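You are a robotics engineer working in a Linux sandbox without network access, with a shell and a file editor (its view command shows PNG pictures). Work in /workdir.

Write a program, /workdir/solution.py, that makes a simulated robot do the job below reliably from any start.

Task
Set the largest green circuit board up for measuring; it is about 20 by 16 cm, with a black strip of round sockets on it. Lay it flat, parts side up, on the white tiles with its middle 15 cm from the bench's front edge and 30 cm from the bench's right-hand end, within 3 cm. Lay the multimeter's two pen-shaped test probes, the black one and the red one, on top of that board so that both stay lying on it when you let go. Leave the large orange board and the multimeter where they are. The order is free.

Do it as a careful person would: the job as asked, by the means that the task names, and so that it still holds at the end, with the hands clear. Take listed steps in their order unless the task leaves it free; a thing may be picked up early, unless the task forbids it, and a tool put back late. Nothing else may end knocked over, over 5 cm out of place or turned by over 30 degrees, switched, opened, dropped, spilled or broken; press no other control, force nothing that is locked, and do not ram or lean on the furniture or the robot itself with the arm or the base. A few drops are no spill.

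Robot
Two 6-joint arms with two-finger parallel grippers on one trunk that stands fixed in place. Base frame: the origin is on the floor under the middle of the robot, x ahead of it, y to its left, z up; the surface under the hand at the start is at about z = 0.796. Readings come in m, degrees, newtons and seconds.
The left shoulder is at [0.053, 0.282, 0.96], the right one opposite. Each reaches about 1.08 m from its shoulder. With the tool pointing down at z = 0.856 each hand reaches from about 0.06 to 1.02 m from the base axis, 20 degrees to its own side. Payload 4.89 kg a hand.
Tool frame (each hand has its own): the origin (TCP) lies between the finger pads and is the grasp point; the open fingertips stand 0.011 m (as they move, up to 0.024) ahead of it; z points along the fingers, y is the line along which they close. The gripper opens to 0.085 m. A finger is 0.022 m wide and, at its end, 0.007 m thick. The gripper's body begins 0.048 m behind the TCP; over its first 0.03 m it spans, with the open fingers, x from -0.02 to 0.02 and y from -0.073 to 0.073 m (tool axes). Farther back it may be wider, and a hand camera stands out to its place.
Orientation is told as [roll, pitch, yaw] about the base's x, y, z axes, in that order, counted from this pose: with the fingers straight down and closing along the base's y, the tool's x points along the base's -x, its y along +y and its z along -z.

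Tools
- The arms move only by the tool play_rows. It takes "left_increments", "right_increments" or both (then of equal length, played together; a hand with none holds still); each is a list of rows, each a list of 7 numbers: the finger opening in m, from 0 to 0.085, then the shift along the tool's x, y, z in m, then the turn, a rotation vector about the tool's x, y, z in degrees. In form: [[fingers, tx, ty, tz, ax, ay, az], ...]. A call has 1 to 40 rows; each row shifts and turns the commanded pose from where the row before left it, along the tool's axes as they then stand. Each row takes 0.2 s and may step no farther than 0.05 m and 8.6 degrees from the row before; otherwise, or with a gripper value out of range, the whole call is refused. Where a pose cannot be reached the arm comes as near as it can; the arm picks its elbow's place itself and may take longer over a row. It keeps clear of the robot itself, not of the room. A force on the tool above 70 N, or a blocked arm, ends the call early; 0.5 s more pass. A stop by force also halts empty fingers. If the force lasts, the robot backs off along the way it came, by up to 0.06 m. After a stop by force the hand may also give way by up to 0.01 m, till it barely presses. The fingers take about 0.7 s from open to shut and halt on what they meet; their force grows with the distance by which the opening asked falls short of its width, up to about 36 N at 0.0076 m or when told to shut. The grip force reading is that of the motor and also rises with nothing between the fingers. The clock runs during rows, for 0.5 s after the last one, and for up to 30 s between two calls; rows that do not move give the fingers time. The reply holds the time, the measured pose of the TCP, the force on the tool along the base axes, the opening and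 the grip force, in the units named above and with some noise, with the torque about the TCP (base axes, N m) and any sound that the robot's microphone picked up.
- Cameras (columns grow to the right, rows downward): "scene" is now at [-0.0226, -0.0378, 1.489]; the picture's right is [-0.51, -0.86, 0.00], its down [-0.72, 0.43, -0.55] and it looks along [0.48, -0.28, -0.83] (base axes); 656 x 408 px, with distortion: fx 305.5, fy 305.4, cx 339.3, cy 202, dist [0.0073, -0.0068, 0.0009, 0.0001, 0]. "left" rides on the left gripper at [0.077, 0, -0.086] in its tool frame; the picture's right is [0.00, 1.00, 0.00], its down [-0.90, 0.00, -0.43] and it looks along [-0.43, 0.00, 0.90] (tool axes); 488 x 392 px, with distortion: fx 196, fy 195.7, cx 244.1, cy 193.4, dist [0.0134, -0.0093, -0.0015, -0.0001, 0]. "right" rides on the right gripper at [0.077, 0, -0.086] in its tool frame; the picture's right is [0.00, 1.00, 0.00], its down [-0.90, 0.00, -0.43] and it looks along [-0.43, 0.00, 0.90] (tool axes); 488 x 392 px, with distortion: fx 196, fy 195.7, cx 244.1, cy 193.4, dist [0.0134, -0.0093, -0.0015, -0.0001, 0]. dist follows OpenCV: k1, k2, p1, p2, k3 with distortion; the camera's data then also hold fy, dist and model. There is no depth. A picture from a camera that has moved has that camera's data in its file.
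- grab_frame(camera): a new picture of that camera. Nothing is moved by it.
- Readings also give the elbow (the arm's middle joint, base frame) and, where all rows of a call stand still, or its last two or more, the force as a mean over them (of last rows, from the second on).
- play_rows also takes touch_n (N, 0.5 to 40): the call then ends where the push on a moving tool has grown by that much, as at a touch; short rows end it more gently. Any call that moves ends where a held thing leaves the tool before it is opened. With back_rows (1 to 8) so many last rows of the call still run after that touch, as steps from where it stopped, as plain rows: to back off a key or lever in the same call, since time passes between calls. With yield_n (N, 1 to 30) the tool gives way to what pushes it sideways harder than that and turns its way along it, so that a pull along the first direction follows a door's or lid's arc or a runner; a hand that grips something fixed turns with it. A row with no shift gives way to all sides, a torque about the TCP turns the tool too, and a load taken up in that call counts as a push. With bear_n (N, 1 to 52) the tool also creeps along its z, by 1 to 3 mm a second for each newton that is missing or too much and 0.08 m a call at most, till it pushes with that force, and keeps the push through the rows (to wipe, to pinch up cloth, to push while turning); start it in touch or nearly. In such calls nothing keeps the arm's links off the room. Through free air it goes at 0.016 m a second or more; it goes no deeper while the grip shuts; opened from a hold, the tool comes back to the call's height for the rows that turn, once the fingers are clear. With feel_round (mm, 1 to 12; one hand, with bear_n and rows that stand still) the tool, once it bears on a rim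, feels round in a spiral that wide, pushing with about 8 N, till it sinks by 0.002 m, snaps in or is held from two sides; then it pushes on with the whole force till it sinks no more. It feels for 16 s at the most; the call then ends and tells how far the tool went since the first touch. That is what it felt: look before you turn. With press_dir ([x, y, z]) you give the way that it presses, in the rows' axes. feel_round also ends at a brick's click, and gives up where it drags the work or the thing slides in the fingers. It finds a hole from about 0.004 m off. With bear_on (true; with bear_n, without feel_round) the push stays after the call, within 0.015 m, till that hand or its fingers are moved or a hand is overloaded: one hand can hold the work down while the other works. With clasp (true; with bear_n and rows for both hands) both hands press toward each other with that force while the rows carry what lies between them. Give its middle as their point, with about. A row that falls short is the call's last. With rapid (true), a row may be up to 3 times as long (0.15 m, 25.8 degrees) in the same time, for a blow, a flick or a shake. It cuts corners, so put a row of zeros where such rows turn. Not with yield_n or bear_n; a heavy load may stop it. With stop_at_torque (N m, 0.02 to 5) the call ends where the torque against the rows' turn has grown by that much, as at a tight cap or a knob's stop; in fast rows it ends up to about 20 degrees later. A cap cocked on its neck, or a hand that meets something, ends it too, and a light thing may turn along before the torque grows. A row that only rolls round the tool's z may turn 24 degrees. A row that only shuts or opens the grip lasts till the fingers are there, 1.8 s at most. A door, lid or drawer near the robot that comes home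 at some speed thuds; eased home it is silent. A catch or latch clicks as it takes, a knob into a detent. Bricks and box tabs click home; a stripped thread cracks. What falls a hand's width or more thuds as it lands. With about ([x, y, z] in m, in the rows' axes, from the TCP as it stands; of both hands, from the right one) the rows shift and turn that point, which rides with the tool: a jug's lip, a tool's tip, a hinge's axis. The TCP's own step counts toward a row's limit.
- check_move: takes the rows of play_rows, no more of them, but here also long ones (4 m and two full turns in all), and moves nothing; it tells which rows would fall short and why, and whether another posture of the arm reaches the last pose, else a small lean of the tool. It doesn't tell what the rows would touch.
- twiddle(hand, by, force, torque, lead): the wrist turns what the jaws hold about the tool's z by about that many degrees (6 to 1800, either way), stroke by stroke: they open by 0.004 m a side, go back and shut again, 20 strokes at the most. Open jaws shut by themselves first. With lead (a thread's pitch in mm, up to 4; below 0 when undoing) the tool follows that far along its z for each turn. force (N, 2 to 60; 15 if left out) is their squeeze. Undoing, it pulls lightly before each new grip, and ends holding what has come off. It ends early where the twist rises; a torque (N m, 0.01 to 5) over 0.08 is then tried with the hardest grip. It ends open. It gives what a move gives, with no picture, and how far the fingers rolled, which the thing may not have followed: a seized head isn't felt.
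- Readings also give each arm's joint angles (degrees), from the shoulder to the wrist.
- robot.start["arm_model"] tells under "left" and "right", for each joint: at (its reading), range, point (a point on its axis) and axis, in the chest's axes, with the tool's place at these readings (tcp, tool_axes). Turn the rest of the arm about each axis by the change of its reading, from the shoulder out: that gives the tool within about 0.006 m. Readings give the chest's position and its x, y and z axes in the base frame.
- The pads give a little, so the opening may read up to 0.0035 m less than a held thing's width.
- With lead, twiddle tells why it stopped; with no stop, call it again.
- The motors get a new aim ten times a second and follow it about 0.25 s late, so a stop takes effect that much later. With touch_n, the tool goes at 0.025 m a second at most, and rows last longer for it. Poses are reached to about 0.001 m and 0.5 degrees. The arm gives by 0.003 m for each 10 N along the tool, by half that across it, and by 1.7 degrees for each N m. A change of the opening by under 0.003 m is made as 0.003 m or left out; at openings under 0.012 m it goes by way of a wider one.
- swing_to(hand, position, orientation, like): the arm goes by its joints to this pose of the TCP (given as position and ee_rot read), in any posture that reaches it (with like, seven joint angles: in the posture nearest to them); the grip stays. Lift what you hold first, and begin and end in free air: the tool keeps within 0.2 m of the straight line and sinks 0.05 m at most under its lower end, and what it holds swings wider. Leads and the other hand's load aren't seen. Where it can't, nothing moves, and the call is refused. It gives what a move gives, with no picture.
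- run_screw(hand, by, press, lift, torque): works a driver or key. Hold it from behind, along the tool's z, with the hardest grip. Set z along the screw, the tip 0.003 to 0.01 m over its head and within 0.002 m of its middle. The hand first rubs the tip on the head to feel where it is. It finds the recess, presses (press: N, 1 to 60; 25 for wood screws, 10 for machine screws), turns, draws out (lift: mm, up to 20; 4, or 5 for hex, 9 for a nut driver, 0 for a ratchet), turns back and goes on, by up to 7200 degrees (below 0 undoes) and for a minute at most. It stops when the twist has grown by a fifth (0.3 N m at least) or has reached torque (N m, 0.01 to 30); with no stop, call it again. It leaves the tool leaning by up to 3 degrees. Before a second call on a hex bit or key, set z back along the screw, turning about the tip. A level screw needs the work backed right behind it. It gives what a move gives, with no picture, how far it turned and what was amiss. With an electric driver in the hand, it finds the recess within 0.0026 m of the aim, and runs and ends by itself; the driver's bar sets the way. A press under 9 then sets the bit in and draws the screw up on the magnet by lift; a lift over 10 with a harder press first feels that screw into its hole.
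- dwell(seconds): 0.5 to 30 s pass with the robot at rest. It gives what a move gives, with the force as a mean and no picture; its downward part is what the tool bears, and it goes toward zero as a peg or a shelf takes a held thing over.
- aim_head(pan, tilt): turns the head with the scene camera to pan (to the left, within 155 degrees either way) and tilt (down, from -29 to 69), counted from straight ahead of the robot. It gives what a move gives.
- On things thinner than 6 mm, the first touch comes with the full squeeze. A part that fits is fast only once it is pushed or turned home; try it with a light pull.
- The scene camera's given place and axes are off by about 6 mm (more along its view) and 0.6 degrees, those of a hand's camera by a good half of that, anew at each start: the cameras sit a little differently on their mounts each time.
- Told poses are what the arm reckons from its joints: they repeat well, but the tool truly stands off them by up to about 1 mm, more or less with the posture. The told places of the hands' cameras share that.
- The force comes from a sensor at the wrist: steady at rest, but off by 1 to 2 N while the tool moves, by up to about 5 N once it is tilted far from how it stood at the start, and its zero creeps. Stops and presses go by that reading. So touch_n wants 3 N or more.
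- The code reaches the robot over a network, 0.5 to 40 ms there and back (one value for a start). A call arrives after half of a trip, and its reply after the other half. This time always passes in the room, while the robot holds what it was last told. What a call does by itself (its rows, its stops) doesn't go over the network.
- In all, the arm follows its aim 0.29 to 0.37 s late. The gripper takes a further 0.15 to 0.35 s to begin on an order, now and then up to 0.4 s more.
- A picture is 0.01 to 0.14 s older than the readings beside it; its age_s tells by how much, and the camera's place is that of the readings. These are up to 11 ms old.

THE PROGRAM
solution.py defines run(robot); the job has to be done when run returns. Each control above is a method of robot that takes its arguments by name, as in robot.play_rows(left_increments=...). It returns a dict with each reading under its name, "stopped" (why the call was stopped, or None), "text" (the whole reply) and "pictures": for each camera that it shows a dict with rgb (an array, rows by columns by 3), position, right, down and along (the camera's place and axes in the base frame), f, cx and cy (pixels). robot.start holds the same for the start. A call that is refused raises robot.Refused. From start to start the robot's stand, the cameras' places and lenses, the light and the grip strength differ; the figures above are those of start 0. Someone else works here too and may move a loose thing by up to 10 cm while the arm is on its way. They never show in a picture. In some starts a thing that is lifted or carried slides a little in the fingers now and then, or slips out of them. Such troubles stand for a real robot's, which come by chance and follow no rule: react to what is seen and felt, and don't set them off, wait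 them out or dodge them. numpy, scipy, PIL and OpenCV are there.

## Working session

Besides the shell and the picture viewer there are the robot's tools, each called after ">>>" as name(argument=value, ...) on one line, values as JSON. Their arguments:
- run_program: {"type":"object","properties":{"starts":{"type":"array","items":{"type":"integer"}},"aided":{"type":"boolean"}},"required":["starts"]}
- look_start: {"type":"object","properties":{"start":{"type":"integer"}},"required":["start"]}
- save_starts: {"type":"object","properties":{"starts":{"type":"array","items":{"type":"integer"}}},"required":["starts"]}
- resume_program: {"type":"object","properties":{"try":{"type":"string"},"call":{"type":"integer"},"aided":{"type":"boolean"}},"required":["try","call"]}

Start 0 reads:
time_s: 0.0
left_position: [0.6476, 0.2559, 1.0242]
left_ee_rot: [0.0, -0.1, -0.1]
left_force: [0.0, 0.0, 0.0]
left_torque: [0.0, 0.0, 0.0]
left_finger_gap: 0.0852
left_finger_force: 0.1
left_joint angles: [2.9, 15.9, 0.0, 89.3, 105.3, 90.0, 2.8]
left_elbow: [0.176, 0.4069, 1.3689]
right_position: [0.5599, -0.2878, 1.0508]
right_ee_rot: [0.0, -0.1, -0.1]
right_force: [0.0, 0.0, 0.0]
right_torque: [0.0, 0.0, 0.0]
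right_finger_gap: 0.0852
right_finger_force: 0.0
right_joint angles: [-0.2, 2.5, 0.0, 101.1, 103.6, 90.0, -0.1]
right_elbow: [0.0781, -0.4131, 1.3849]
chest position: [-0.0, 0.0002, 0.9601]
chest axes: [[1.0, -0.0002, 0.0], [0.0002, 1.0, 0.0], [0.0, 0.0, 1.0]]
head pan, tilt: [-30.8, 56.4]
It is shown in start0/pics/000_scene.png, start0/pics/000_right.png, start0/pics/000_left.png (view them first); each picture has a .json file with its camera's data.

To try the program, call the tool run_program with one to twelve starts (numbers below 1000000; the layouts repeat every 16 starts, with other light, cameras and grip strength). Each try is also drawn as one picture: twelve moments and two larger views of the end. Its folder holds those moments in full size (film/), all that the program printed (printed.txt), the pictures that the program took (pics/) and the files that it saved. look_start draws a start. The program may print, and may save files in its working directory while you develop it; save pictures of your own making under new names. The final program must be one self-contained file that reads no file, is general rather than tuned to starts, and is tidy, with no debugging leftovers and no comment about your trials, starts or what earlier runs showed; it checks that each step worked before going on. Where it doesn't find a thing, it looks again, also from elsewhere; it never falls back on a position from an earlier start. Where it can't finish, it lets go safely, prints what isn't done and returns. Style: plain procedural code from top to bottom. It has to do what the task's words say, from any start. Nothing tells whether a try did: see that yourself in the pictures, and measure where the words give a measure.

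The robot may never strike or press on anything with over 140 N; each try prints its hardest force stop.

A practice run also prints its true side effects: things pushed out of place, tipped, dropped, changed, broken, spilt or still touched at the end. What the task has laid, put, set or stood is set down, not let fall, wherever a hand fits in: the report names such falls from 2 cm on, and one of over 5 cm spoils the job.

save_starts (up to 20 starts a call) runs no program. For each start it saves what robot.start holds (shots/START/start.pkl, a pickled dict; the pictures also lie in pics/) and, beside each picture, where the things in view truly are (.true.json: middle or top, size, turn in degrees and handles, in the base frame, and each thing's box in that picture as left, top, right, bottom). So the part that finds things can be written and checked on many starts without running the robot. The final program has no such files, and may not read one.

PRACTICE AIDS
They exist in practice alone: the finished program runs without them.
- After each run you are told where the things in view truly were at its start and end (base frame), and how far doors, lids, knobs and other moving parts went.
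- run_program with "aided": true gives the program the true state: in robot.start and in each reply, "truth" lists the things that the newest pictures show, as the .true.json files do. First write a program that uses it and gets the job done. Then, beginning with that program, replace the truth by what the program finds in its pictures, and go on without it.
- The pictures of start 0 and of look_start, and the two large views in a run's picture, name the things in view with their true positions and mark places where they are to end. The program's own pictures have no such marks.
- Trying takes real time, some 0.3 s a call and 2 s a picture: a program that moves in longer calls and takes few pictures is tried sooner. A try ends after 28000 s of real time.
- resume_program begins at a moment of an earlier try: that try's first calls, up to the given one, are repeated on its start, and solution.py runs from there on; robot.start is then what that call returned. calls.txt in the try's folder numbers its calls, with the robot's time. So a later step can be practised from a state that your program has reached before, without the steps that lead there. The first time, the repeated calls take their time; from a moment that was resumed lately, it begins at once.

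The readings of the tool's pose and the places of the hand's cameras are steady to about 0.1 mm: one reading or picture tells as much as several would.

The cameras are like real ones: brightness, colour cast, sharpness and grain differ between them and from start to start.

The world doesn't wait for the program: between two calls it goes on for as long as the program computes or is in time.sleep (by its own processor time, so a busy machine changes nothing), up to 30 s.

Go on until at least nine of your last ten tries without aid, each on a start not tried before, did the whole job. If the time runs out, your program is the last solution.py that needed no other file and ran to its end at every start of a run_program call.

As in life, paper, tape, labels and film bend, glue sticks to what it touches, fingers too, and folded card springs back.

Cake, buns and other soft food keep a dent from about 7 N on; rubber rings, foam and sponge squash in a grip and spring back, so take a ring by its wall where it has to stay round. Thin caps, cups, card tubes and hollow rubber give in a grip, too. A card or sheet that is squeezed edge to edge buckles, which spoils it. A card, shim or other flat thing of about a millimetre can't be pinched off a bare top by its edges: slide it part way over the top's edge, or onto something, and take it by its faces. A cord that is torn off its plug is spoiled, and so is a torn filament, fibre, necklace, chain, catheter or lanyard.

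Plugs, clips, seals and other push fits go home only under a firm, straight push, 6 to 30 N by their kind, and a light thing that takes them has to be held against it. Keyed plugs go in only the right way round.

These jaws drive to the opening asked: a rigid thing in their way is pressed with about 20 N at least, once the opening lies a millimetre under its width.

```bash
cd /workdir; ls -laR . | head -50; cat start0/pics/*.json; nproc; free -g; python3 -c "import cv2, scipy, numpy; print(cv2.__version__, scipy.__version__, numpy.__version__)"; pip list 2>/dev/null
```

```text
.:
total 16
drwxr-xr-x  4 agent agent 4096 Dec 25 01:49 .
drwxr-xr-x 22 root  root  4096 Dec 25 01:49 ..
drwxr-xr-x  2 agent agent 4096 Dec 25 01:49 pics
drwxr-xr-x  3 agent agent 4096 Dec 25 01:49 start0

./pics:
total 8
drwxr-xr-x 2 agent agent 4096 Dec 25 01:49 .
drwxr-xr-x 4 agent agent 4096 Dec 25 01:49 ..

./start0:
total 12
drwxr-xr-x 3 agent agent 4096 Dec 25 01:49 .
drwxr-xr-x 4 agent agent 4096 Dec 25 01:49 ..
drwxr-xr-x 2 agent agent 4096 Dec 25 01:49 pics

./start0/pics:
total 952
drwxr-xr-x 2 agent agent   4096 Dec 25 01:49 .
drwxr-xr-x 3 agent agent   4096 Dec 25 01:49 ..
-rw-r--r-- 1 agent agent    274 Jan  1  1970 000_left.json
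-rw-r--r-- 1 agent agent 253702 Jan  1  1970 000_left.png
-rw-r--r-- 1 agent agent    277 Jan  1  1970 000_right.json
-rw-r--r-- 1 agent agent 278957 Jan  1  1970 000_right.png
-rw-r--r-- 1 agent agent    276 Jan  1  1970 000_scene.json
-rw-r--r-- 1 agent agent 415961 Jan  1  1970 000_scene.png
{"position": [0.5709, 0.2559, 1.11], "right": [0.0018, 1.0, -0.0013], "down": [0.9019, -0.0011, 0.4319], "along": [0.4319, -0.002, -0.9019], "f": 196.0, "cx": 244.1, "cy": 193.4, "fy": 195.7, "dist": [0.0134, -0.0093, -0.0015, -0.0001, 0], "model": "radial", "age_s": 0.047}{"position": [0.4834, -0.2883, 1.1368], "right": [0.0011, 1.0, -0.001], "down": [0.9022, -0.0006, 0.4312], "along": [0.4312, -0.0014, -0.9022], "f": 196.0, "cx": 244.1, "cy": 193.4, "fy": 195.7, "dist": [0.0134, -0.0093, -0.0015, -0.0001, 0], "model": "radial", "age_s": 0.036}{"position": [-0.0226, -0.0378, 1.489], "right": [-0.5116, -0.8593, 0.0], "down": [-0.7158, 0.4261, -0.5532], "along": [0.4754, -0.283, -0.833], "f": 305.5, "cx": 339.3, "cy": 202.0, "fy": 305.4, "dist": [0.0073, -0.0068, 0.0009, 0.0001, 0], "model": "radial", "age_s": 0.044}2
               total        used        free      shared  buff/cache   available
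Mem:               3           0           3           0           0           3
Swap:              0           0           0
4.12.0 1.16.1 2.3.5
```

View /workdir/start0/pics/000_scene.png

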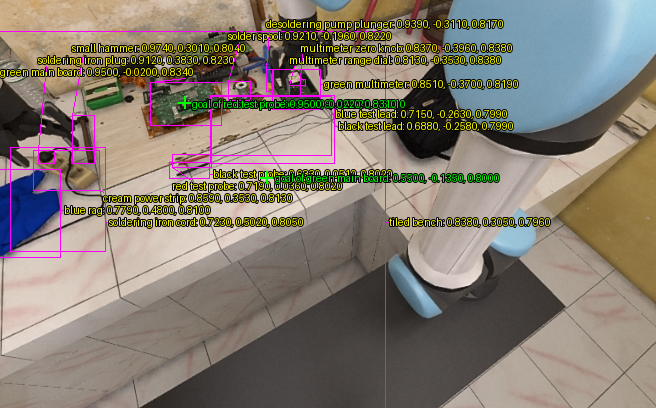

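View /workdir/start0/pics/000_right.png

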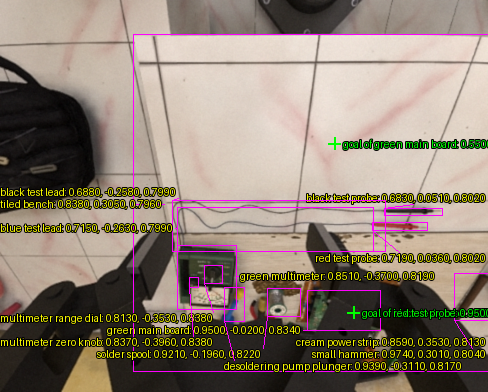

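View /workdir/start0/pics/000_left.png

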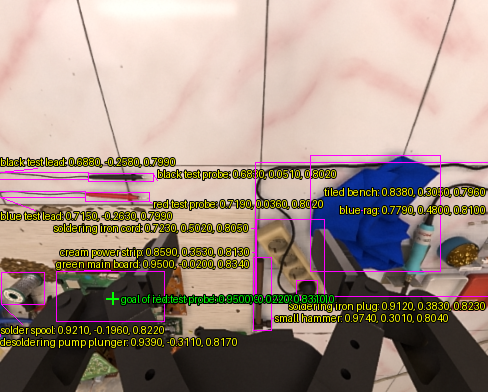

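>>> save_starts(starts=[0,1,2,3,4,5,6,7,8,9,10,11,12,13,14,15])

```text
shots/0: start.pkl, pics/000_scene.true.json, pics/000_right.true.json, pics/000_left.true.json
shots/1: start.pkl, pics/000_scene.true.json, pics/000_right.true.json, pics/000_left.true.json
shots/2: start.pkl, pics/000_scene.true.json, pics/000_right.true.json, pics/000_left.true.json
shots/3: start.pkl, pics/000_scene.true.json, pics/000_right.true.json, pics/000_left.true.json
shots/4: start.pkl, pics/000_scene.true.json, pics/000_right.true.json, pics/000_left.true.json
shots/5: start.pkl, pics/000_scene.true.json, pics/000_right.true.json, pics/000_left.true.json
shots/6: start.pkl, pics/000_scene.true.json, pics/000_right.true.json, pics/000_left.true.json
shots/7: start.pkl, pics/000_scene.true.json, pics/000_right.true.json, pics/000_left.true.json
shots/8: start.pkl, pics/000_scene.true.json, pics/000_right.true.json, pics/000_left.true.json
shots/9: start.pkl, pics/000_scene.true.json, pics/000_right.true.json, pics/000_left.true.json
shots/10: start.pkl, pics/000_scene.true.json, pics/000_right.true.json, pics/000_left.true.json
shots/11: start.pkl, pics/000_scene.true.json, pics/000_right.true.json, pics/000_left.true.json
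shots/12: start.pkl, pics/000_scene.true.json, pics/000_right.true.json, pics/000_left.true.json
shots/13: start.pkl, pics/000_scene.true.json, pics/000_right.true.json, pics/000_left.true.json
shots/14: start.pkl, pics/000_scene.true.json, pics/000_right.true.json, pics/000_left.true.json
shots/15: start.pkl, pics/000_scene.true.json, pics/000_right.true.json, pics/000_left.true.json
```

```bash
cd /workdir; ls -la shots/0 shots/0/pics; cat shots/0/pics/000_scene.true.json; echo; python3 -c "
import pickle
s=pickle.load(open('shots/0/start.pkl','rb'))
for k,v in s.items():
    if k=='pictures':
        for c,p in v.items():
            print(c,{a:(b if a!='rgb' else b.shape) for a,b in p.items()})
    else: print(k,repr(v))
"
```

```text
shots/0:
total 1924
drwxr-xr-x  3 agent agent    4096 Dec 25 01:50 .
drwxr-xr-x 18 agent agent    4096 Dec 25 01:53 ..
drwxr-xr-x  2 agent agent    4096 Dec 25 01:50 pics
-rw-r--r--  1 agent agent 1955724 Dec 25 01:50 start.pkl

shots/0/pics:
total 924
drwxr-xr-x 2 agent agent   4096 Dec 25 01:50 .
drwxr-xr-x 3 agent agent   4096 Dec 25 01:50 ..
-rw-r--r-- 1 agent agent    274 Jan  1  1970 000_left.json
-rw-r--r-- 1 agent agent 238856 Jan  1  1970 000_left.png
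-rw-r--r-- 1 agent agent   3080 Jan  1  1970 000_left.true.json
-rw-r--r-- 1 agent agent    277 Jan  1  1970 000_right.json
-rw-r--r-- 1 agent agent 267025 Jan  1  1970 000_right.png
-rw-r--r-- 1 agent agent   3090 Jan  1  1970 000_right.true.json
-rw-r--r-- 1 agent agent    276 Jan  1  1970 000_scene.json
-rw-r--r-- 1 agent agent 397847 Jan  1  1970 000_scene.png
-rw-r--r-- 1 agent agent   3156 Jan  1  1970 000_scene.true.json
{"time_s": 0.0, "things": [{"name": "green main board", "centre": [0.95, -0.02, 0.834], "size": [0.198, 0.154, 0.019], "yaw": -93.0, "tilt": 0, "foot_top_z": [0.825, 0.844], "box": [150, 82, 221, 125]}, {"name": "tiled bench", "top": [0.838, 0.305, 0.796], "size": [1.49, 0.875], "yaw": -90.0, "box": [-4, 31, 385, 419]}, {"name": "black test probe", "centre": [0.683, 0.051, 0.802], "size": [0.112, 0.014, 0.014], "yaw": 91.0, "tilt": 2, "foot_top_z": [0.793, 0.811], "box": [169, 162, 209, 178]}, {"name": "red test probe", "centre": [0.719, 0.036, 0.802], "size": [0.112, 0.014, 0.014], "yaw": 87.0, "tilt": 2, "foot_top_z": [0.793, 0.811], "box": [172, 154, 211, 167]}, {"name": "black test lead", "centre": [0.688, -0.258, 0.799], "corners": [[0.767, -0.419, 0.82], [0.684, -0.005, 0.8], [0.684, -0.005, 0.8], [0.673, -0.425, 0.797]], "top_z": 0.82, "box": [210, 95, 334, 163]}, {"name": "blue test lead", "centre": [0.715, -0.263, 0.799], "corners": [[0.768, -0.413, 0.82], [0.716, -0.02, 0.8], [0.716, -0.02, 0.8], [0.681, -0.415, 0.797]], "top_z": 0.82, "box": [211, 96, 331, 155]}, {"name": "cream power strip", "centre": [0.859, 0.353, 0.813], "size": [0.192, 0.054, 0.034], "yaw": -147.0, "tilt": 0, "foot_top_z": [0.796, 0.83], "box": [33, 150, 99, 190]}, {"name": "blue rag", "centre": [0.779, 0.48, 0.81], "corners": [[0.868, 0.52, 0.819], [0.676, 0.586,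 0.8], [0.667, 0.447, 0.811], [0.884, 0.412, 0.812]], "top_z": 0.849, "own_corners": [[0.81, 0.542, 0.797], [0.895, 0.424, 0.817], [0.792, 0.455, 0.834], [0.676, 0.586, 0.8]], "lies_open": 0.27, "box": [-5, 169, 60, 257]}, {"name": "multimeter range dial", "centre": [0.813, -0.353, 0.838], "handles": [[0.813, -0.353, 0.843]], "moves": "turns", "axis": [0.0, 0.0, 1.0], "pivot": [0.813, -0.353, 0.832], "now": 0.0, "shut_open": [-120.0, 80.0], "box": [289, 85, 300, 95]}, {"name": "soldering iron cord", "centre": [0.723, 0.502, 0.805], "corners": [[0.921, 0.336, 0.829], [0.715, 0.778, 0.799], [0.668, 0.732, 0.799], [0.691, 0.282, 0.799]], "top_z": 0.847, "box": [10, 147, 105, 251]}, {"name": "soldering iron plug", "centre": [0.912, 0.383, 0.823], "size": [0.034, 0.041, 0.048], "yaw": -147.0, "tilt": 0, "foot_top_z": [0.799, 0.848], "box": [38, 150, 54, 163]}, {"name": "multimeter zero knob", "centre": [0.837, -0.396, 0.838], "moves": "turns", "axis": [0.0, 0.0, 1.0], "pivot": [0.837, -0.396, 0.832], "now": -60.0, "shut_open": [-90.0, 90.0], "box": [300, 79, 305, 85]}, {"name": "green multimeter", "centre": [0.851, -0.37, 0.819], "size": [0.123, 0.164, 0.038], "yaw": -96.0, "tilt": 0, "foot_top_z": [0.8, 0.838], "box": [272, 69, 320, 109]}, {"name": "small hammer", "centre": [0.974, 0.301, 0.804], "size": [0.047, 0.219, 0.018], "yaw": -89.0, "tilt": 0, "foot_top_z": [0.794, 0.814], "box": [72, 115, 94, 163]}, {"name": "solder spool", "centre": [0.921, -0.196, 0.822], "size": [0.068, 0.045, 0.044], "yaw": -65.0, "tilt": 0, "foot_top_z": [0.8, 0.844], "box": [228, 81, 250, 100]}, {"name": "desoldering pump plunger", "centre": [0.939, -0.311, 0.817], "moves": "slides", "axis": [0.94, -0.33, -0.02], "now": -0.0, "shut_open": [0.0, 0.085], "box": [266, 69, 273, 91]}]}
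stopped None
text 'time_s: 0.0\nleft_position: [0.6476, 0.2559, 1.0242]\nleft_ee_rot: [0.0, -0.1, -0.1]\nleft_force: [0.0, 0.0, 0.0]\nleft_torque: [0.0, 0.0, 0.0]\nleft_finger_gap: 0.0852\nleft_finger_force: 0.1\nleft_joint angles: [2.9, 15.9, 0.0, 89.3, 105.3, 90.0, 2.8]\nleft_elbow: [0.176, 0.4069, 1.3689]\nright_position: [0.5599, -0.2878, 1.0508]\nright_ee_rot: [0.0, -0.1, -0.1]\nright_force: [0.0, 0.0, 0.0]\nright_torque: [0.0, 0.0, 0.0]\nright_finger_gap: 0.0852\nright_finger_force: 0.0\nright_joint angles: [-0.2, 2.5, 0.0, 101.1, 103.6, 90.0, -0.1]\nright_elbow: [0.0781, -0.4131, 1.3849]\nchest position: [-0.0, 0.0002, 0.9601]\nchest axes: [[1.0, -0.0002, 0.0], [0.0002, 1.0, 0.0], [0.0, 0.0, 1.0]]\nhead pan, tilt: [-30.8, 56.4]'
time_s 0.0
left_position [0.6476, 0.2559, 1.0242]
left_ee_rot [0.0, -0.1, -0.1]
left_force [0.0, 0.0, 0.0]
left_torque [0.0, 0.0, 0.0]
left_finger_gap 0.0852
left_finger_force 0.1
left_joint angles [2.9, 15.9, 0.0, 89.3, 105.3, 90.0, 2.8]
left_elbow [0.176, 0.4069, 1.3689]
right_position [0.5599, -0.2878, 1.0508]
right_ee_rot [0.0, -0.1, -0.1]
right_force [0.0, 0.0, 0.0]
right_torque [0.0, 0.0, 0.0]
right_finger_gap 0.0852
right_finger_force 0.0
right_joint angles [-0.2, 2.5, 0.0, 101.1, 103.6, 90.0, -0.1]
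right_elbow [0.0781, -0.4131, 1.3849]
chest position [-0.0, 0.0002, 0.9601]
chest axes [[1.0, -0.0002, 0.0], [0.0002, 1.0, 0.0], [0.0, 0.0, 1.0]]
head pan, tilt [-30.8, 56.4]
scene {'position': array([-0.0226, -0.0378,  1.489 ]), 'right': array([-0.5116, -0.8593,  0.    ]), 'down': array([-0.7158,  0.4261, -0.5532]), 'along': array([ 0.4754, -0.283 , -0.833 ]), 'f': 305.5, 'cx': 339.3, 'cy': 202.0, 'fy': 305.4, 'dist': array([ 0.0073, -0.0068,  0.0009,  0.0001,  0.    ]), 'model': 'radial', 'age_s': 0.044, 'rgb': (408, 656, 3)}
right {'position': array([ 0.4834, -0.2883,  1.1368]), 'right': array([ 0.0011,  1.    , -0.001 ]), 'down': array([ 9.022e-01, -6.000e-04,  4.312e-01]), 'along': array([ 0.4312, -0.0014, -0.9022]), 'f': 196.0, 'cx': 244.1, 'cy': 193.4, 'fy': 195.7, 'dist': array([ 0.0134, -0.0093, -0.0015, -0.0001,  0.    ]), 'model': 'radial', 'age_s': 0.036, 'rgb': (392, 488, 3)}
left {'position': array([0.5709, 0.2559, 1.11  ]), 'right': array([ 0.0018,  1.    , -0.0013]), 'down': array([ 0.9019, -0.0011,  0.4319]), 'along': array([ 0.4319, -0.002 , -0.9019]), 'f': 196.0, 'cx': 244.1, 'cy': 193.4, 'fy': 195.7, 'dist': array([ 0.0134, -0.0093, -0.0015, -0.0001,  0.    ]), 'model': 'radial', 'age_s': 0.047, 'rgb': (392, 488, 3)}
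arm_model {'left': {'at': [2.88, 15.89, 0.0, 89.31, 105.27, 89.98, 2.78], 'range': [[-170.0, 170.0], [-95.0, 112.0], [0.0, 0.0], [2.0, 164.0], [-66.0, 273.0], [-170.0, 170.0], [-175.0, 175.0]], 'point': [[0.06, 0.42, 0.0], [0.0531, 0.2822, 0.0], [0.0531, 0.2822, 0.0], [0.1759, 0.4072, 0.4088], [0.5537, 0.3881, 0.306], [0.5473, 0.2613, 0.306], [0.6473, 0.2562, 0.2061]], 'axis': [[0.0, 0.0, -1.0], [0.0503, 0.9987, 0.0], [0.0, 0.0, 0.0], [0.0503, 0.9987, 0.0], [-0.0503, -0.9987, 0.0], [0.9987, -0.0503, 0.0013], [-0.0013, 0.0005, 1.0]], 'slides': [False, False, False, False, False, False, False], 'tcp': [0.6475, 0.2562, 0.0641], 'tool_axes': [[-1.0, 0.0017, -0.0013], [0.0017, 1.0, -0.0005], [0.0013, -0.0005, -1.0]]}, 'right': {'at': [-0.2, 2.45, 0.0, 101.1, 103.62, 90.01, -0.14], 'range': [[-170.0, 170.0], [-95.0, 112.0], [0.0, 0.0], [2.0, 164.0], [-66.0, 273.0], [-170.0, 170.0], [-175.0, 175.0]], 'point': [[0.06, -0.42, 0.0], [0.0605, -0.282, 0.0], [0.0605, -0.282, 0.0], [0.0782, -0.4131, 0.4246], [0.4593, -0.4144, 0.3327], [0.4597, -0.2874, 0.3327], [0.5598, -0.2878, 0.2328]], 'axis': [[0.0, 0.0, 1.0], [0.0036, 1.0, 0.0], [0.0, 0.0, 0.0], [0.0036, 1.0, 0.0], [-0.0036, -1.0, 0.0], [-1.0, 0.0036, -0.001], [0.001, -0.0002, -1.0]], 'slides': [False, False, False, False, False, False, False], 'tcp': [0.56, -0.2878, 0.0908], 'tool_axes': [[-1.0, 0.0012, -0.001], [0.0012, 1.0, -0.0002], [0.001, -0.0002, -1.0]]}}
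```

```bash
cd /workdir; cat > tab.py <<'E'
import json,pickle,sys
import numpy as np
for s in range(16):
    T={}
    for c in ['scene','left','right']:
        for t in json.load(open(f'shots/{s}/pics/000_{c}.true.json'))['things']: T[t['name']]=t
    st=pickle.load(open(f'shots/{s}/start.pkl','rb'))
    print('==',s,st['left_position'],st['right_position'],st['head pan, tilt'],st['chest position'], st['pictures']['scene']['position'])
    for n in ['tiled bench','green main board','black test probe','red test probe','green multimeter','solder spool']:
        t=T.get(n)
        if t: print('  ',n,t.get('centre',t.get('top')),t['size'],t['yaw'],t.get('tilt'),t.get('foot_top_z'))
    print('   ',[n for n in T])
E
python3 tab.py; python3 -c "
import cv2,numpy as np
for k in range(2):
    ims=[cv2.imread(f'shots/{s}/pics/000_scene.png') for s in range(8*k,8*k+8)]
    ims=[cv2.resize(i,(656,408)) for i in ims]
    cv2.imwrite(f'/tmp/m{k}.png',np.vstack([np.hstack(ims[i:i+2]) for i in range(0,8,2)]))
"
```

```text
== 0 [0.6476, 0.2559, 1.0242] [0.5599, -0.2878, 1.0508] [-30.8, 56.4] [-0.0, 0.0002, 0.9601] [-0.0226 -0.0378  1.489 ]
   tiled bench [0.838, 0.305, 0.796] [1.49, 0.875] -90.0 None None
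   green main board [0.95, -0.02, 0.834] [0.198, 0.154, 0.019] -93.0 0 [0.825, 0.844]
   black test probe [0.683, 0.051, 0.802] [0.112, 0.014, 0.014] 91.0 2 [0.793, 0.811]
   red test probe [0.719, 0.036, 0.802] [0.112, 0.014, 0.014] 87.0 2 [0.793, 0.811]
   green multimeter [0.851, -0.37, 0.819] [0.123, 0.164, 0.038] -96.0 0 [0.8, 0.838]
   solder spool [0.921, -0.196, 0.822] [0.068, 0.045, 0.044] -65.0 0 [0.8, 0.844]
    ['green main board', 'tiled bench', 'black test probe', 'red test probe', 'black test lead', 'blue test lead', 'cream power strip', 'blue rag', 'multimeter range dial', 'soldering iron cord', 'soldering iron plug', 'multimeter zero knob', 'green multimeter', 'small hammer', 'solder spool', 'desoldering pump plunger']
== 1 [0.5021, 0.2489, 1.107] [0.5785, -0.2263, 1.0925] [-9.2, 35.1] [-0.0001, 0.0, 0.9601] [ 0.0056 -0.0149  1.5204]
   tiled bench [0.888, 0.355, 0.796] [1.49, 0.875] -90.0 None None
   green main board [1.0, 0.03, 0.834] [0.198, 0.154, 0.019] -93.0 0 [0.825, 0.844]
   black test probe [0.733, 0.101, 0.802] [0.112, 0.014, 0.014] 91.0 2 [0.793, 0.811]
   red test probe [0.769, 0.086, 0.802] [0.112, 0.014, 0.014] 87.0 2 [0.793, 0.811]
   green multimeter [0.901, -0.32, 0.819] [0.123, 0.164, 0.038] -96.0 0 [0.8, 0.838]
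    ['green main board', 'tiled bench', 'black test probe', 'red test probe', 'black test lead', 'blue test lead', 'multimeter range dial', 'multimeter zero knob', 'green multimeter']
== 2 [0.607, 0.2353, 1.1044] [0.6346, -0.3048, 1.0643] [2.6, 42.0] [0.0002, 0.0001, 0.9601] [0.0019 0.0041 1.5094]
   tiled bench [0.838, 0.355, 0.796] [1.49, 0.875] -90.0 None None
   green main board [0.95, 0.03, 0.834] [0.198, 0.154, 0.019] -93.0 0 [0.825, 0.844]
   black test probe [0.683, 0.101, 0.802] [0.112, 0.014, 0.014] 91.0 2 [0.793, 0.811]
   red test probe [0.719, 0.086, 0.802] [0.112, 0.014, 0.014] 87.0 2 [0.793, 0.811]
   green multimeter [0.851, -0.32, 0.819] [0.123, 0.164, 0.038] -96.0 0 [0.8, 0.838]
   solder spool [0.921, -0.146, 0.822] [0.068, 0.045, 0.044] -65.0 0 [0.8, 0.844]
    ['green main board', 'tiled bench', 'black test probe', 'red test probe', 'black test lead', 'multimeter range dial', 'blue test lead', 'multimeter zero knob', 'green multimeter', 'desoldering pump plunger', 'solder spool', 'cream power strip', 'black and yellow screwdriver']
== 3 [0.6455, 0.222, 1.0836] [0.5933, -0.2548, 1.0212] [-22.7, 52.8] [0.0001, -0.0001, 0.9599] [-0.0142 -0.0301  1.4937]
   tiled bench [0.838, 0.305, 0.796] [1.49, 0.875] -90.0 None None
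   green main board [0.95, -0.02, 0.834] [0.198, 0.154, 0.019] -93.0 0 [0.825, 0.844]
   black test probe [0.683, 0.051, 0.802] [0.112, 0.014, 0.014] 91.0 2 [0.793, 0.811]
   red test probe [0.719, 0.036, 0.802] [0.112, 0.014, 0.014] 87.0 2 [0.793, 0.811]
   green multimeter [0.851, -0.37, 0.819] [0.123, 0.164, 0.038] -96.0 0 [0.8, 0.838]
   solder spool [0.921, -0.196, 0.822] [0.068, 0.045, 0.044] -65.0 0 [0.8, 0.844]
    ['green main board', 'tiled bench', 'black test probe', 'red test probe', 'black test lead', 'blue test lead', 'multimeter range dial', 'multimeter zero knob', 'green multimeter', 'cream power strip', 'solder spool', 'blue rag', 'soldering iron plug', 'soldering iron cord', 'desoldering pump plunger', 'black and yellow screwdriver']
== 4 [0.5621, 0.2326, 1.0684] [0.5789, -0.1609, 1.0504] [-2.8, 34.7] [0.0, -0.0002, 0.96] [ 0.0069 -0.0045  1.5209]
   tiled bench [0.888, 0.355, 0.796] [1.49, 0.875] -90.0 None None
   green main board [1.0, 0.03, 0.834] [0.198, 0.154, 0.019] -93.0 0 [0.825, 0.844]
   black test probe [0.733, 0.101, 0.802] [0.112, 0.014, 0.014] 91.0 2 [0.793, 0.811]
   red test probe [0.769, 0.086, 0.802] [0.112, 0.014, 0.014] 87.0 2 [0.793, 0.811]
   green multimeter [0.901, -0.32, 0.819] [0.123, 0.164, 0.038] -96.0 0 [0.8, 0.838]
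    ['green main board', 'tiled bench', 'black test probe', 'red test probe', 'black test lead', 'blue test lead', 'multimeter range dial', 'multimeter zero knob', 'green multimeter']
== 5 [0.6709, 0.3173, 1.0303] [0.6534, -0.3172, 1.09] [-5.4, 41.1] [-0.0001, 0.0001, 0.9599] [ 0.0023 -0.0083  1.5109]
   tiled bench [0.838, 0.355, 0.796] [1.49, 0.875] -90.0 None None
   green main board [0.95, 0.03, 0.834] [0.198, 0.154, 0.019] -93.0 0 [0.825, 0.844]
   black test probe [0.683, 0.101, 0.802] [0.112, 0.014, 0.014] 91.0 2 [0.793, 0.811]
   red test probe [0.719, 0.086, 0.802] [0.112, 0.014, 0.014] 87.0 2 [0.793, 0.811]
   green multimeter [0.851, -0.32, 0.819] [0.123, 0.164, 0.038] -96.0 0 [0.8, 0.838]
   solder spool [0.921, -0.146, 0.822] [0.068, 0.045, 0.044] -65.0 0 [0.8, 0.844]
    ['green main board', 'tiled bench', 'black test probe', 'red test probe', 'multimeter range dial', 'cream power strip', 'black test lead', 'multimeter zero knob', 'blue test lead', 'blue rag', 'soldering iron cord', 'soldering iron plug', 'green multimeter', 'small hammer', 'desoldering pump plunger', 'solder spool']
== 6 [0.6219, 0.3148, 1.0227] [0.5228, -0.2016, 1.0931] [-3.1, 51.6] [0.0, -0.0, 0.96] [-0.007  -0.0043  1.4954]
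   tiled bench [0.838, 0.305, 0.796] [1.49, 0.875] -90.0 None None
   green main board [0.95, -0.02, 0.834] [0.198, 0.154, 0.019] -93.0 0 [0.825, 0.844]
   black test probe [0.683, 0.051, 0.802] [0.112, 0.014, 0.014] 91.0 2 [0.793, 0.811]
   red test probe [0.719, 0.036, 0.802] [0.112, 0.014, 0.014] 87.0 2 [0.793, 0.811]
    ['green main board', 'tiled bench', 'black test probe', 'red test probe', 'soldering iron cord', 'blue rag', 'cream power strip', 'black test lead', 'soldering iron plug', 'blue test lead', 'multimeter range dial', 'teal soldering iron', 'small hammer', 'soldering iron rest']
== 7 [0.5867, 0.2472, 1.0362] [0.5337, -0.1716, 1.099] [-18.8, 47.6] [0.0, 0.0001, 0.9601] [-0.0074 -0.0267  1.501 ]
   tiled bench [0.888, 0.355, 0.796] [1.49, 0.875] -90.0 None None
   green main board [1.0, 0.03, 0.834] [0.198, 0.154, 0.019] -93.0 0 [0.825, 0.844]
   black test probe [0.733, 0.101, 0.802] [0.112, 0.014, 0.014] 91.0 2 [0.793, 0.811]
   red test probe [0.769, 0.086, 0.802] [0.112, 0.014, 0.014] 87.0 2 [0.793, 0.811]
    ['green main board', 'tiled bench', 'black test probe', 'red test probe', 'black test lead', 'blue test lead', 'cream power strip', 'soldering iron cord', 'blue rag', 'multimeter range dial']
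== 8 [0.5553, 0.2722, 1.0463] [0.5566, -0.2617, 1.0901] [-4.5, 35.5] [0.0002, 0.0001, 0.9602] [ 0.0063 -0.0073  1.5197]
   tiled bench [0.838, 0.355, 0.796] [1.49, 0.875] -90.0 None None
   green main board [0.95, 0.03, 0.834] [0.198, 0.154, 0.019] -93.0 0 [0.825, 0.844]
   black test probe [0.683, 0.101, 0.802] [0.112, 0.014, 0.014] 91.0 2 [0.793, 0.811]
   red test probe [0.719, 0.086, 0.802] [0.112, 0.014, 0.014] 87.0 2 [0.793, 0.811]
   green multimeter [0.851, -0.32, 0.819] [0.123, 0.164, 0.038] -96.0 0 [0.8, 0.838]
    ['green main board', 'tiled bench', 'black test probe', 'red test probe', 'black test lead', 'blue test lead', 'multimeter range dial', 'multimeter zero knob', 'green multimeter', 'soldering iron cord', 'cream power strip', 'blue rag', 'soldering iron plug']
== 9 [0.5357, 0.1653, 1.1204] [0.7052, -0.3669, 1.0286] [-11.1, 49.3] [0.0002, -0.0001, 0.9601] [-0.006  -0.0157  1.4987]
   tiled bench [0.838, 0.305, 0.796] [1.49, 0.875] -90.0 None None
   green main board [0.95, -0.02, 0.834] [0.198, 0.154, 0.019] -93.0 0 [0.825, 0.844]
   black test probe [0.683, 0.051, 0.802] [0.112, 0.014, 0.014] 91.0 2 [0.793, 0.811]
   red test probe [0.719, 0.036, 0.802] [0.112, 0.014, 0.014] 87.0 2 [0.793, 0.811]
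   green multimeter [0.851, -0.37, 0.819] [0.123, 0.164, 0.038] -96.0 0 [0.8, 0.838]
   solder spool [0.921, -0.196, 0.822] [0.068, 0.045, 0.044] -65.0 0 [0.8, 0.844]
    ['green main board', 'tiled bench', 'black test probe', 'red test probe', 'multimeter range dial', 'multimeter zero knob', 'blue test lead', 'black test lead', 'green multimeter', 'desoldering pump plunger', 'solder spool', 'black and yellow screwdriver', 'red long-nose pliers', 'orange plastic pick', 'blue nippers', 'red long-nose pliers handle']
== 10 [0.6119, 0.2511, 1.084] [0.5397, -0.1508, 1.071] [-12.3, 34.6] [0.0, 0.0002, 0.9601] [ 0.005  -0.0199  1.5212]
   tiled bench [0.888, 0.355, 0.796] [1.49, 0.875] -90.0 None None
   green main board [1.0, 0.03, 0.834] [0.198, 0.154, 0.019] -93.0 0 [0.825, 0.844]
   black test probe [0.733, 0.101, 0.802] [0.112, 0.014, 0.014] 91.0 2 [0.793, 0.811]
   red test probe [0.769, 0.086, 0.802] [0.112, 0.014, 0.014] 87.0 2 [0.793, 0.811]
    ['green main board', 'tiled bench', 'black test probe', 'red test probe', 'black test lead', 'blue test lead', 'multimeter range dial', 'cream power strip', 'soldering iron cord', 'blue rag']
== 11 [0.6644, 0.3708, 1.0966] [0.5261, -0.1928, 1.1245] [-10.3, 47.3] [-0.0001, 0.0001, 0.96] [-0.004  -0.0149  1.5015]
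   tiled bench [0.838, 0.355, 0.796] [1.49, 0.875] -90.0 None None
   green main board [0.95, 0.03, 0.834] [0.198, 0.154, 0.019] -93.0 0 [0.825, 0.844]
   black test probe [0.683, 0.101, 0.802] [0.112, 0.014, 0.014] 91.0 2 [0.793, 0.811]
   red test probe [0.719, 0.086, 0.802] [0.112, 0.014, 0.014] 87.0 2 [0.793, 0.811]
    ['green main board', 'tiled bench', 'black test probe', 'red test probe', 'blue rag', 'cream power strip', 'soldering iron cord', 'black test lead', 'soldering iron plug', 'blue test lead', 'multimeter range dial', 'teal soldering iron', 'small hammer', 'multimeter zero knob']
== 12 [0.6327, 0.3344, 1.0548] [0.598, -0.2938, 1.0642] [-1.4, 46.5] [0.0, 0.0001, 0.9602] [-0.0019 -0.0021  1.5027]
   tiled bench [0.888, 0.355, 0.796] [1.49, 0.875] -90.0 None None
   green main board [1.0, 0.03, 0.834] [0.198, 0.154, 0.019] -93.0 0 [0.825, 0.844]
   black test probe [0.733, 0.101, 0.802] [0.112, 0.014, 0.014] 91.0 2 [0.793, 0.811]
   red test probe [0.769, 0.086, 0.802] [0.112, 0.014, 0.014] 87.0 2 [0.793, 0.811]
   green multimeter [0.901, -0.32, 0.819] [0.123, 0.164, 0.038] -96.0 0 [0.8, 0.838]
    ['green main board', 'tiled bench', 'black test probe', 'red test probe', 'black test lead', 'blue test lead', 'multimeter range dial', 'soldering iron cord', 'blue rag', 'multimeter zero knob', 'cream power strip', 'green multimeter', 'soldering iron plug']
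== 13 [0.5286, 0.1872, 1.0524] [0.5268, -0.1919, 1.0881] [-10.6, 44.4] [0.0002, 0.0, 0.9598] [-1.5000e-03 -1.5700e-02  1.5058e+00]
   tiled bench [0.838, 0.355, 0.796] [1.49, 0.875] -90.0 None None
   green main board [0.95, 0.03, 0.834] [0.198, 0.154, 0.019] -93.0 0 [0.825, 0.844]
   black test probe [0.683, 0.101, 0.802] [0.112, 0.014, 0.014] 91.0 2 [0.793, 0.811]
   red test probe [0.719, 0.086, 0.802] [0.112, 0.014, 0.014] 87.0 2 [0.793, 0.811]
   green multimeter [0.851, -0.32, 0.819] [0.123, 0.164, 0.038] -96.0 0 [0.8, 0.838]
    ['green main board', 'tiled bench', 'black test probe', 'red test probe', 'black test lead', 'blue test lead', 'multimeter range dial', 'multimeter zero knob', 'green multimeter']
== 14 [0.4898, 0.2724, 1.1198] [0.6228, -0.2573, 1.072] [-21.0, 44.9] [0.0, -0.0001, 0.9601] [-0.0061 -0.0306  1.5051]
   tiled bench [0.838, 0.355, 0.796] [1.49, 0.875] -90.0 None None
   green main board [0.95, 0.03, 0.834] [0.198, 0.154, 0.019] -93.0 0 [0.825, 0.844]
   black test probe [0.683, 0.101, 0.802] [0.112, 0.014, 0.014] 91.0 2 [0.793, 0.811]
   red test probe [0.719, 0.086, 0.802] [0.112, 0.014, 0.014] 87.0 2 [0.793, 0.811]
   green multimeter [0.851, -0.32, 0.819] [0.123, 0.164, 0.038] -96.0 0 [0.8, 0.838]
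   solder spool [0.921, -0.146, 0.822] [0.068, 0.045, 0.044] -65.0 0 [0.8, 0.844]
    ['green main board', 'tiled bench', 'black test probe', 'red test probe', 'black test lead', 'blue test lead', 'multimeter range dial', 'multimeter zero knob', 'green multimeter', 'solder spool', 'desoldering pump plunger', 'black and yellow screwdriver']
== 15 [0.5529, 0.2649, 1.06] [0.5356, -0.1655, 1.0873] [-17.2, 40.0] [0.0, -0.0001, 0.9599] [-5.0000e-04 -2.6500e-02  1.5126e+00]
   tiled bench [0.838, 0.355, 0.796] [1.49, 0.875] -90.0 None None
   green main board [0.95, 0.03, 0.834] [0.198, 0.154, 0.019] -93.0 0 [0.825, 0.844]
   black test probe [0.683, 0.101, 0.802] [0.112, 0.014, 0.014] 91.0 2 [0.793, 0.811]
   red test probe [0.719, 0.086, 0.802] [0.112, 0.014, 0.014] 87.0 2 [0.793, 0.811]
   green multimeter [0.851, -0.32, 0.819] [0.123, 0.164, 0.038] -96.0 0 [0.8, 0.838]
    ['green main board', 'tiled bench', 'black test probe', 'red test probe', 'black test lead', 'blue test lead', 'multimeter range dial', 'cream power strip', 'soldering iron cord', 'blue rag', 'multimeter zero knob', 'green multimeter']
```

View /tmp/m0.png

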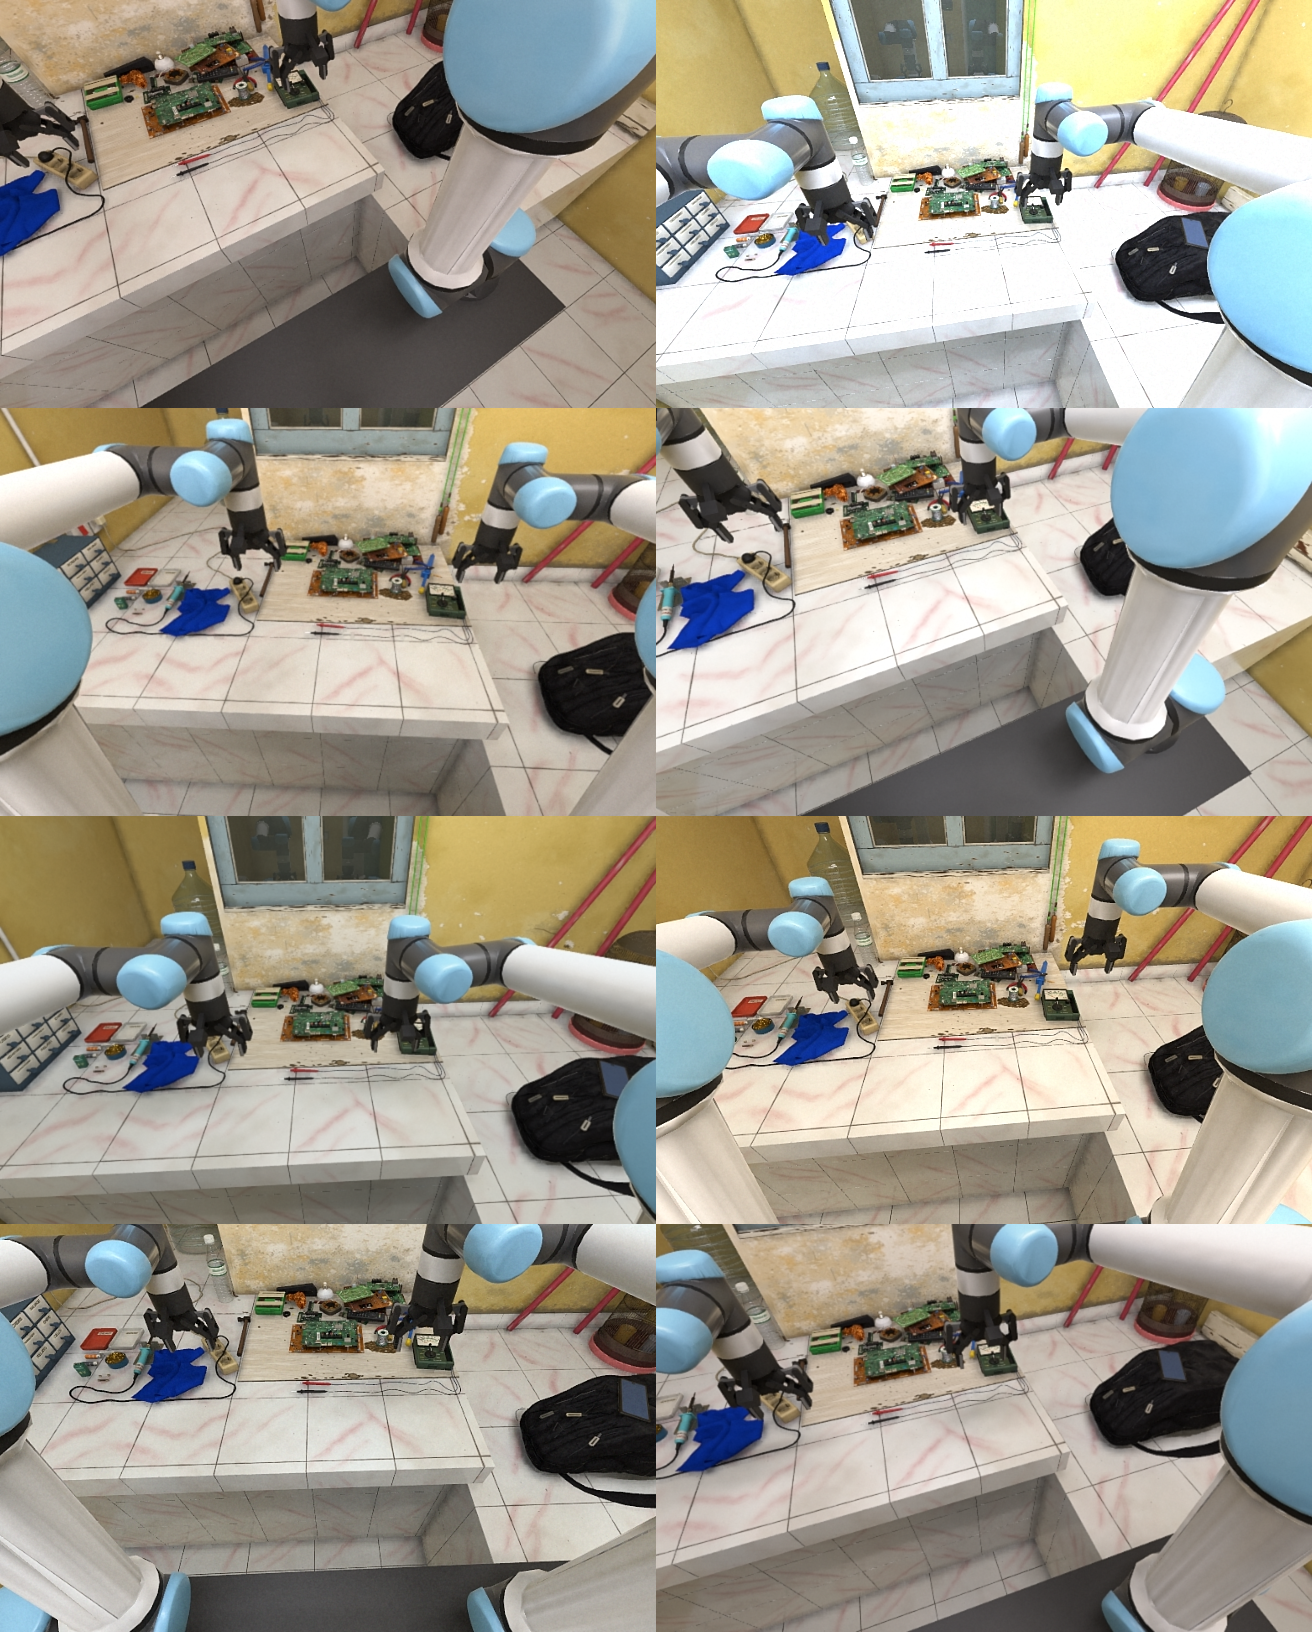

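View /tmp/m1.png

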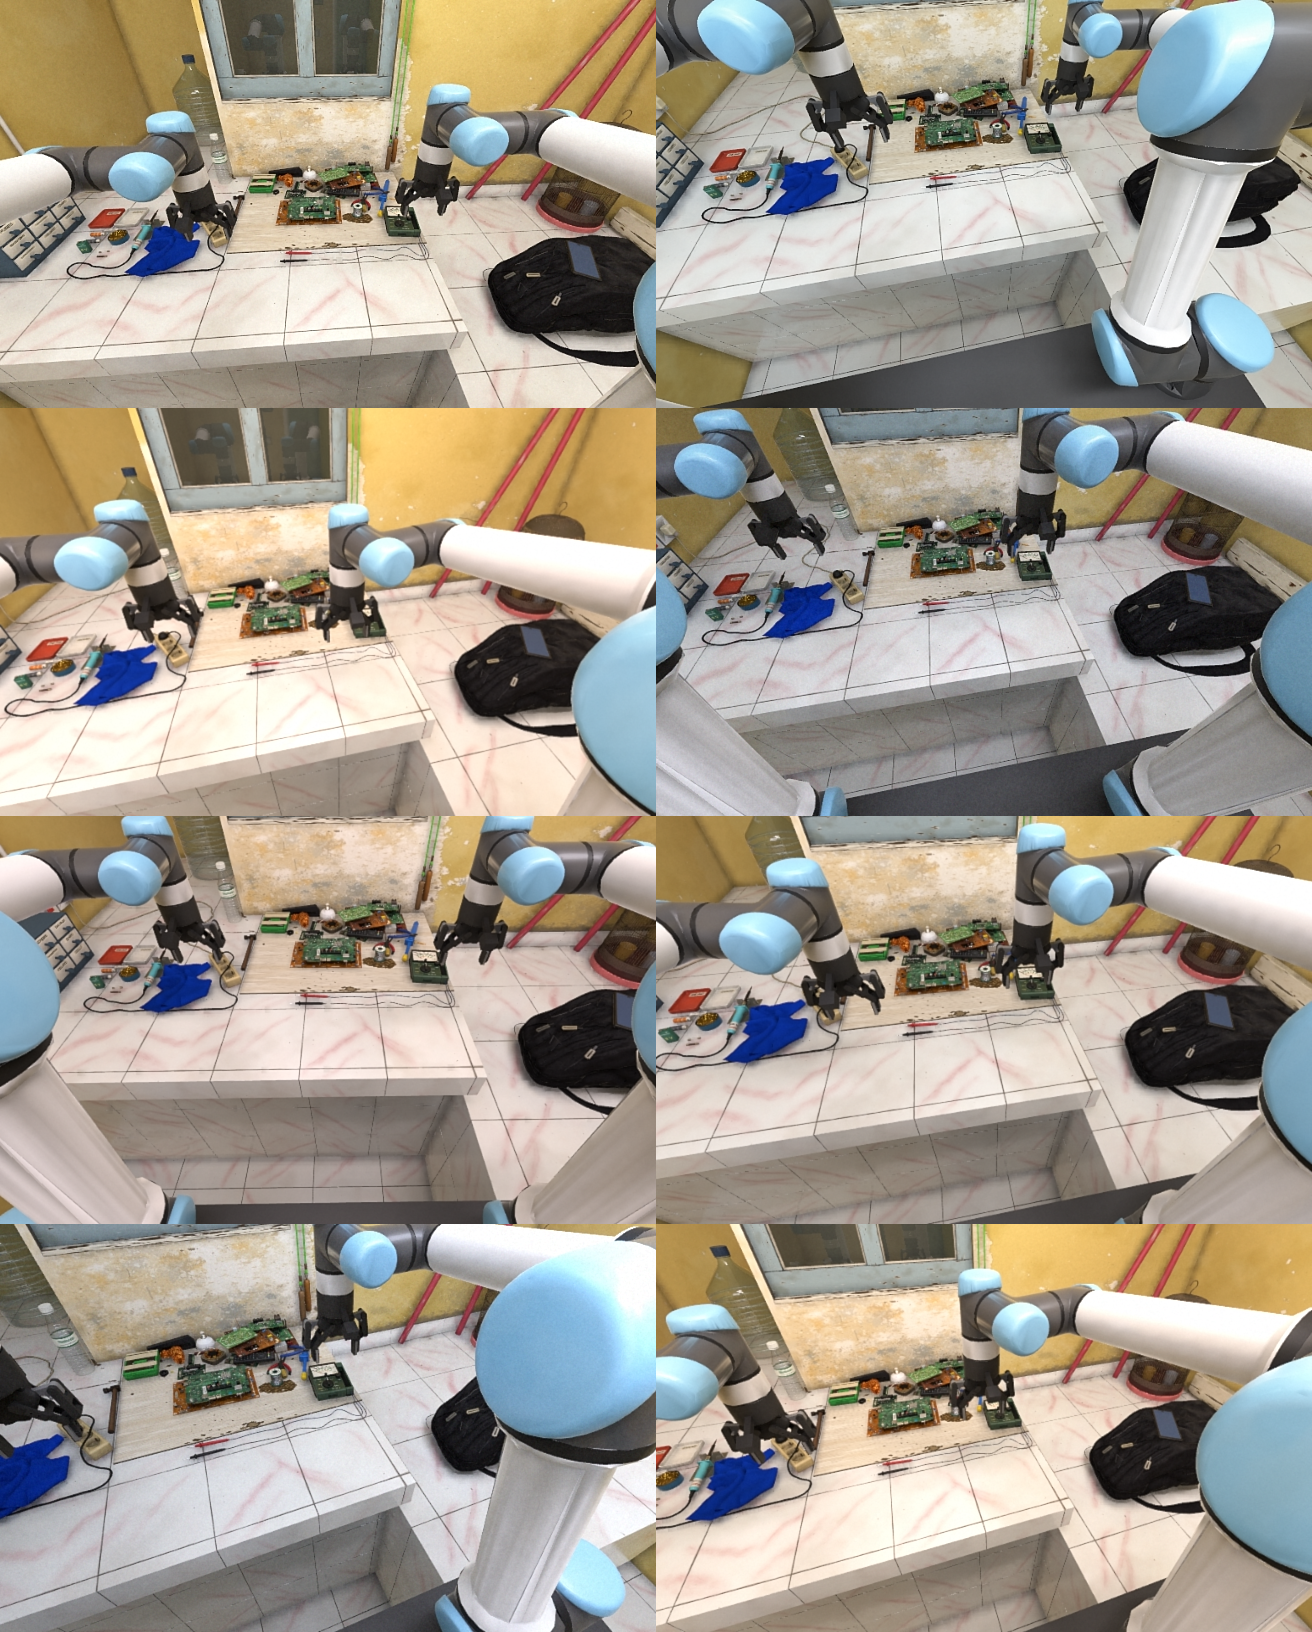

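```bash
cd /workdir; python3 -c "
import cv2,numpy as np
im=cv2.imread('shots/6/pics/000_scene.png')[40:200,230:480]
cv2.imwrite('/tmp/z.png',cv2.resize(im,None,fx=5,fy=5,interpolation=cv2.INTER_CUBIC))
"; cat shots/0/pics/000_right.true.json | head -c 600
```

```text
{"time_s": 0.0, "things": [{"name": "green main board", "centre": [0.95, -0.02, 0.834], "size": [0.198, 0.154, 0.019], "yaw": -93.0, "tilt": 0, "foot_top_z": [0.825, 0.844], "box": [307, 290, 380, 330]}, {"name": "tiled bench", "top": [0.838, 0.305, 0.796], "size": [1.49, 0.875], "yaw": -90.0, "box": [133, 34, 498, 371]}, {"name": "black test probe", "centre": [0.683, 0.051, 0.802], "size": [0.112, 0.014, 0.014], "yaw": 91.0, "tilt": 2, "foot_top_z": [0.793, 0.811], "box": [384, 208, 442, 215]}, {"name": "red test probe", "centre": [0.719, 0.036, 0.802], "size": [0.112, 0.014, 0.014], "yaw": 8
```

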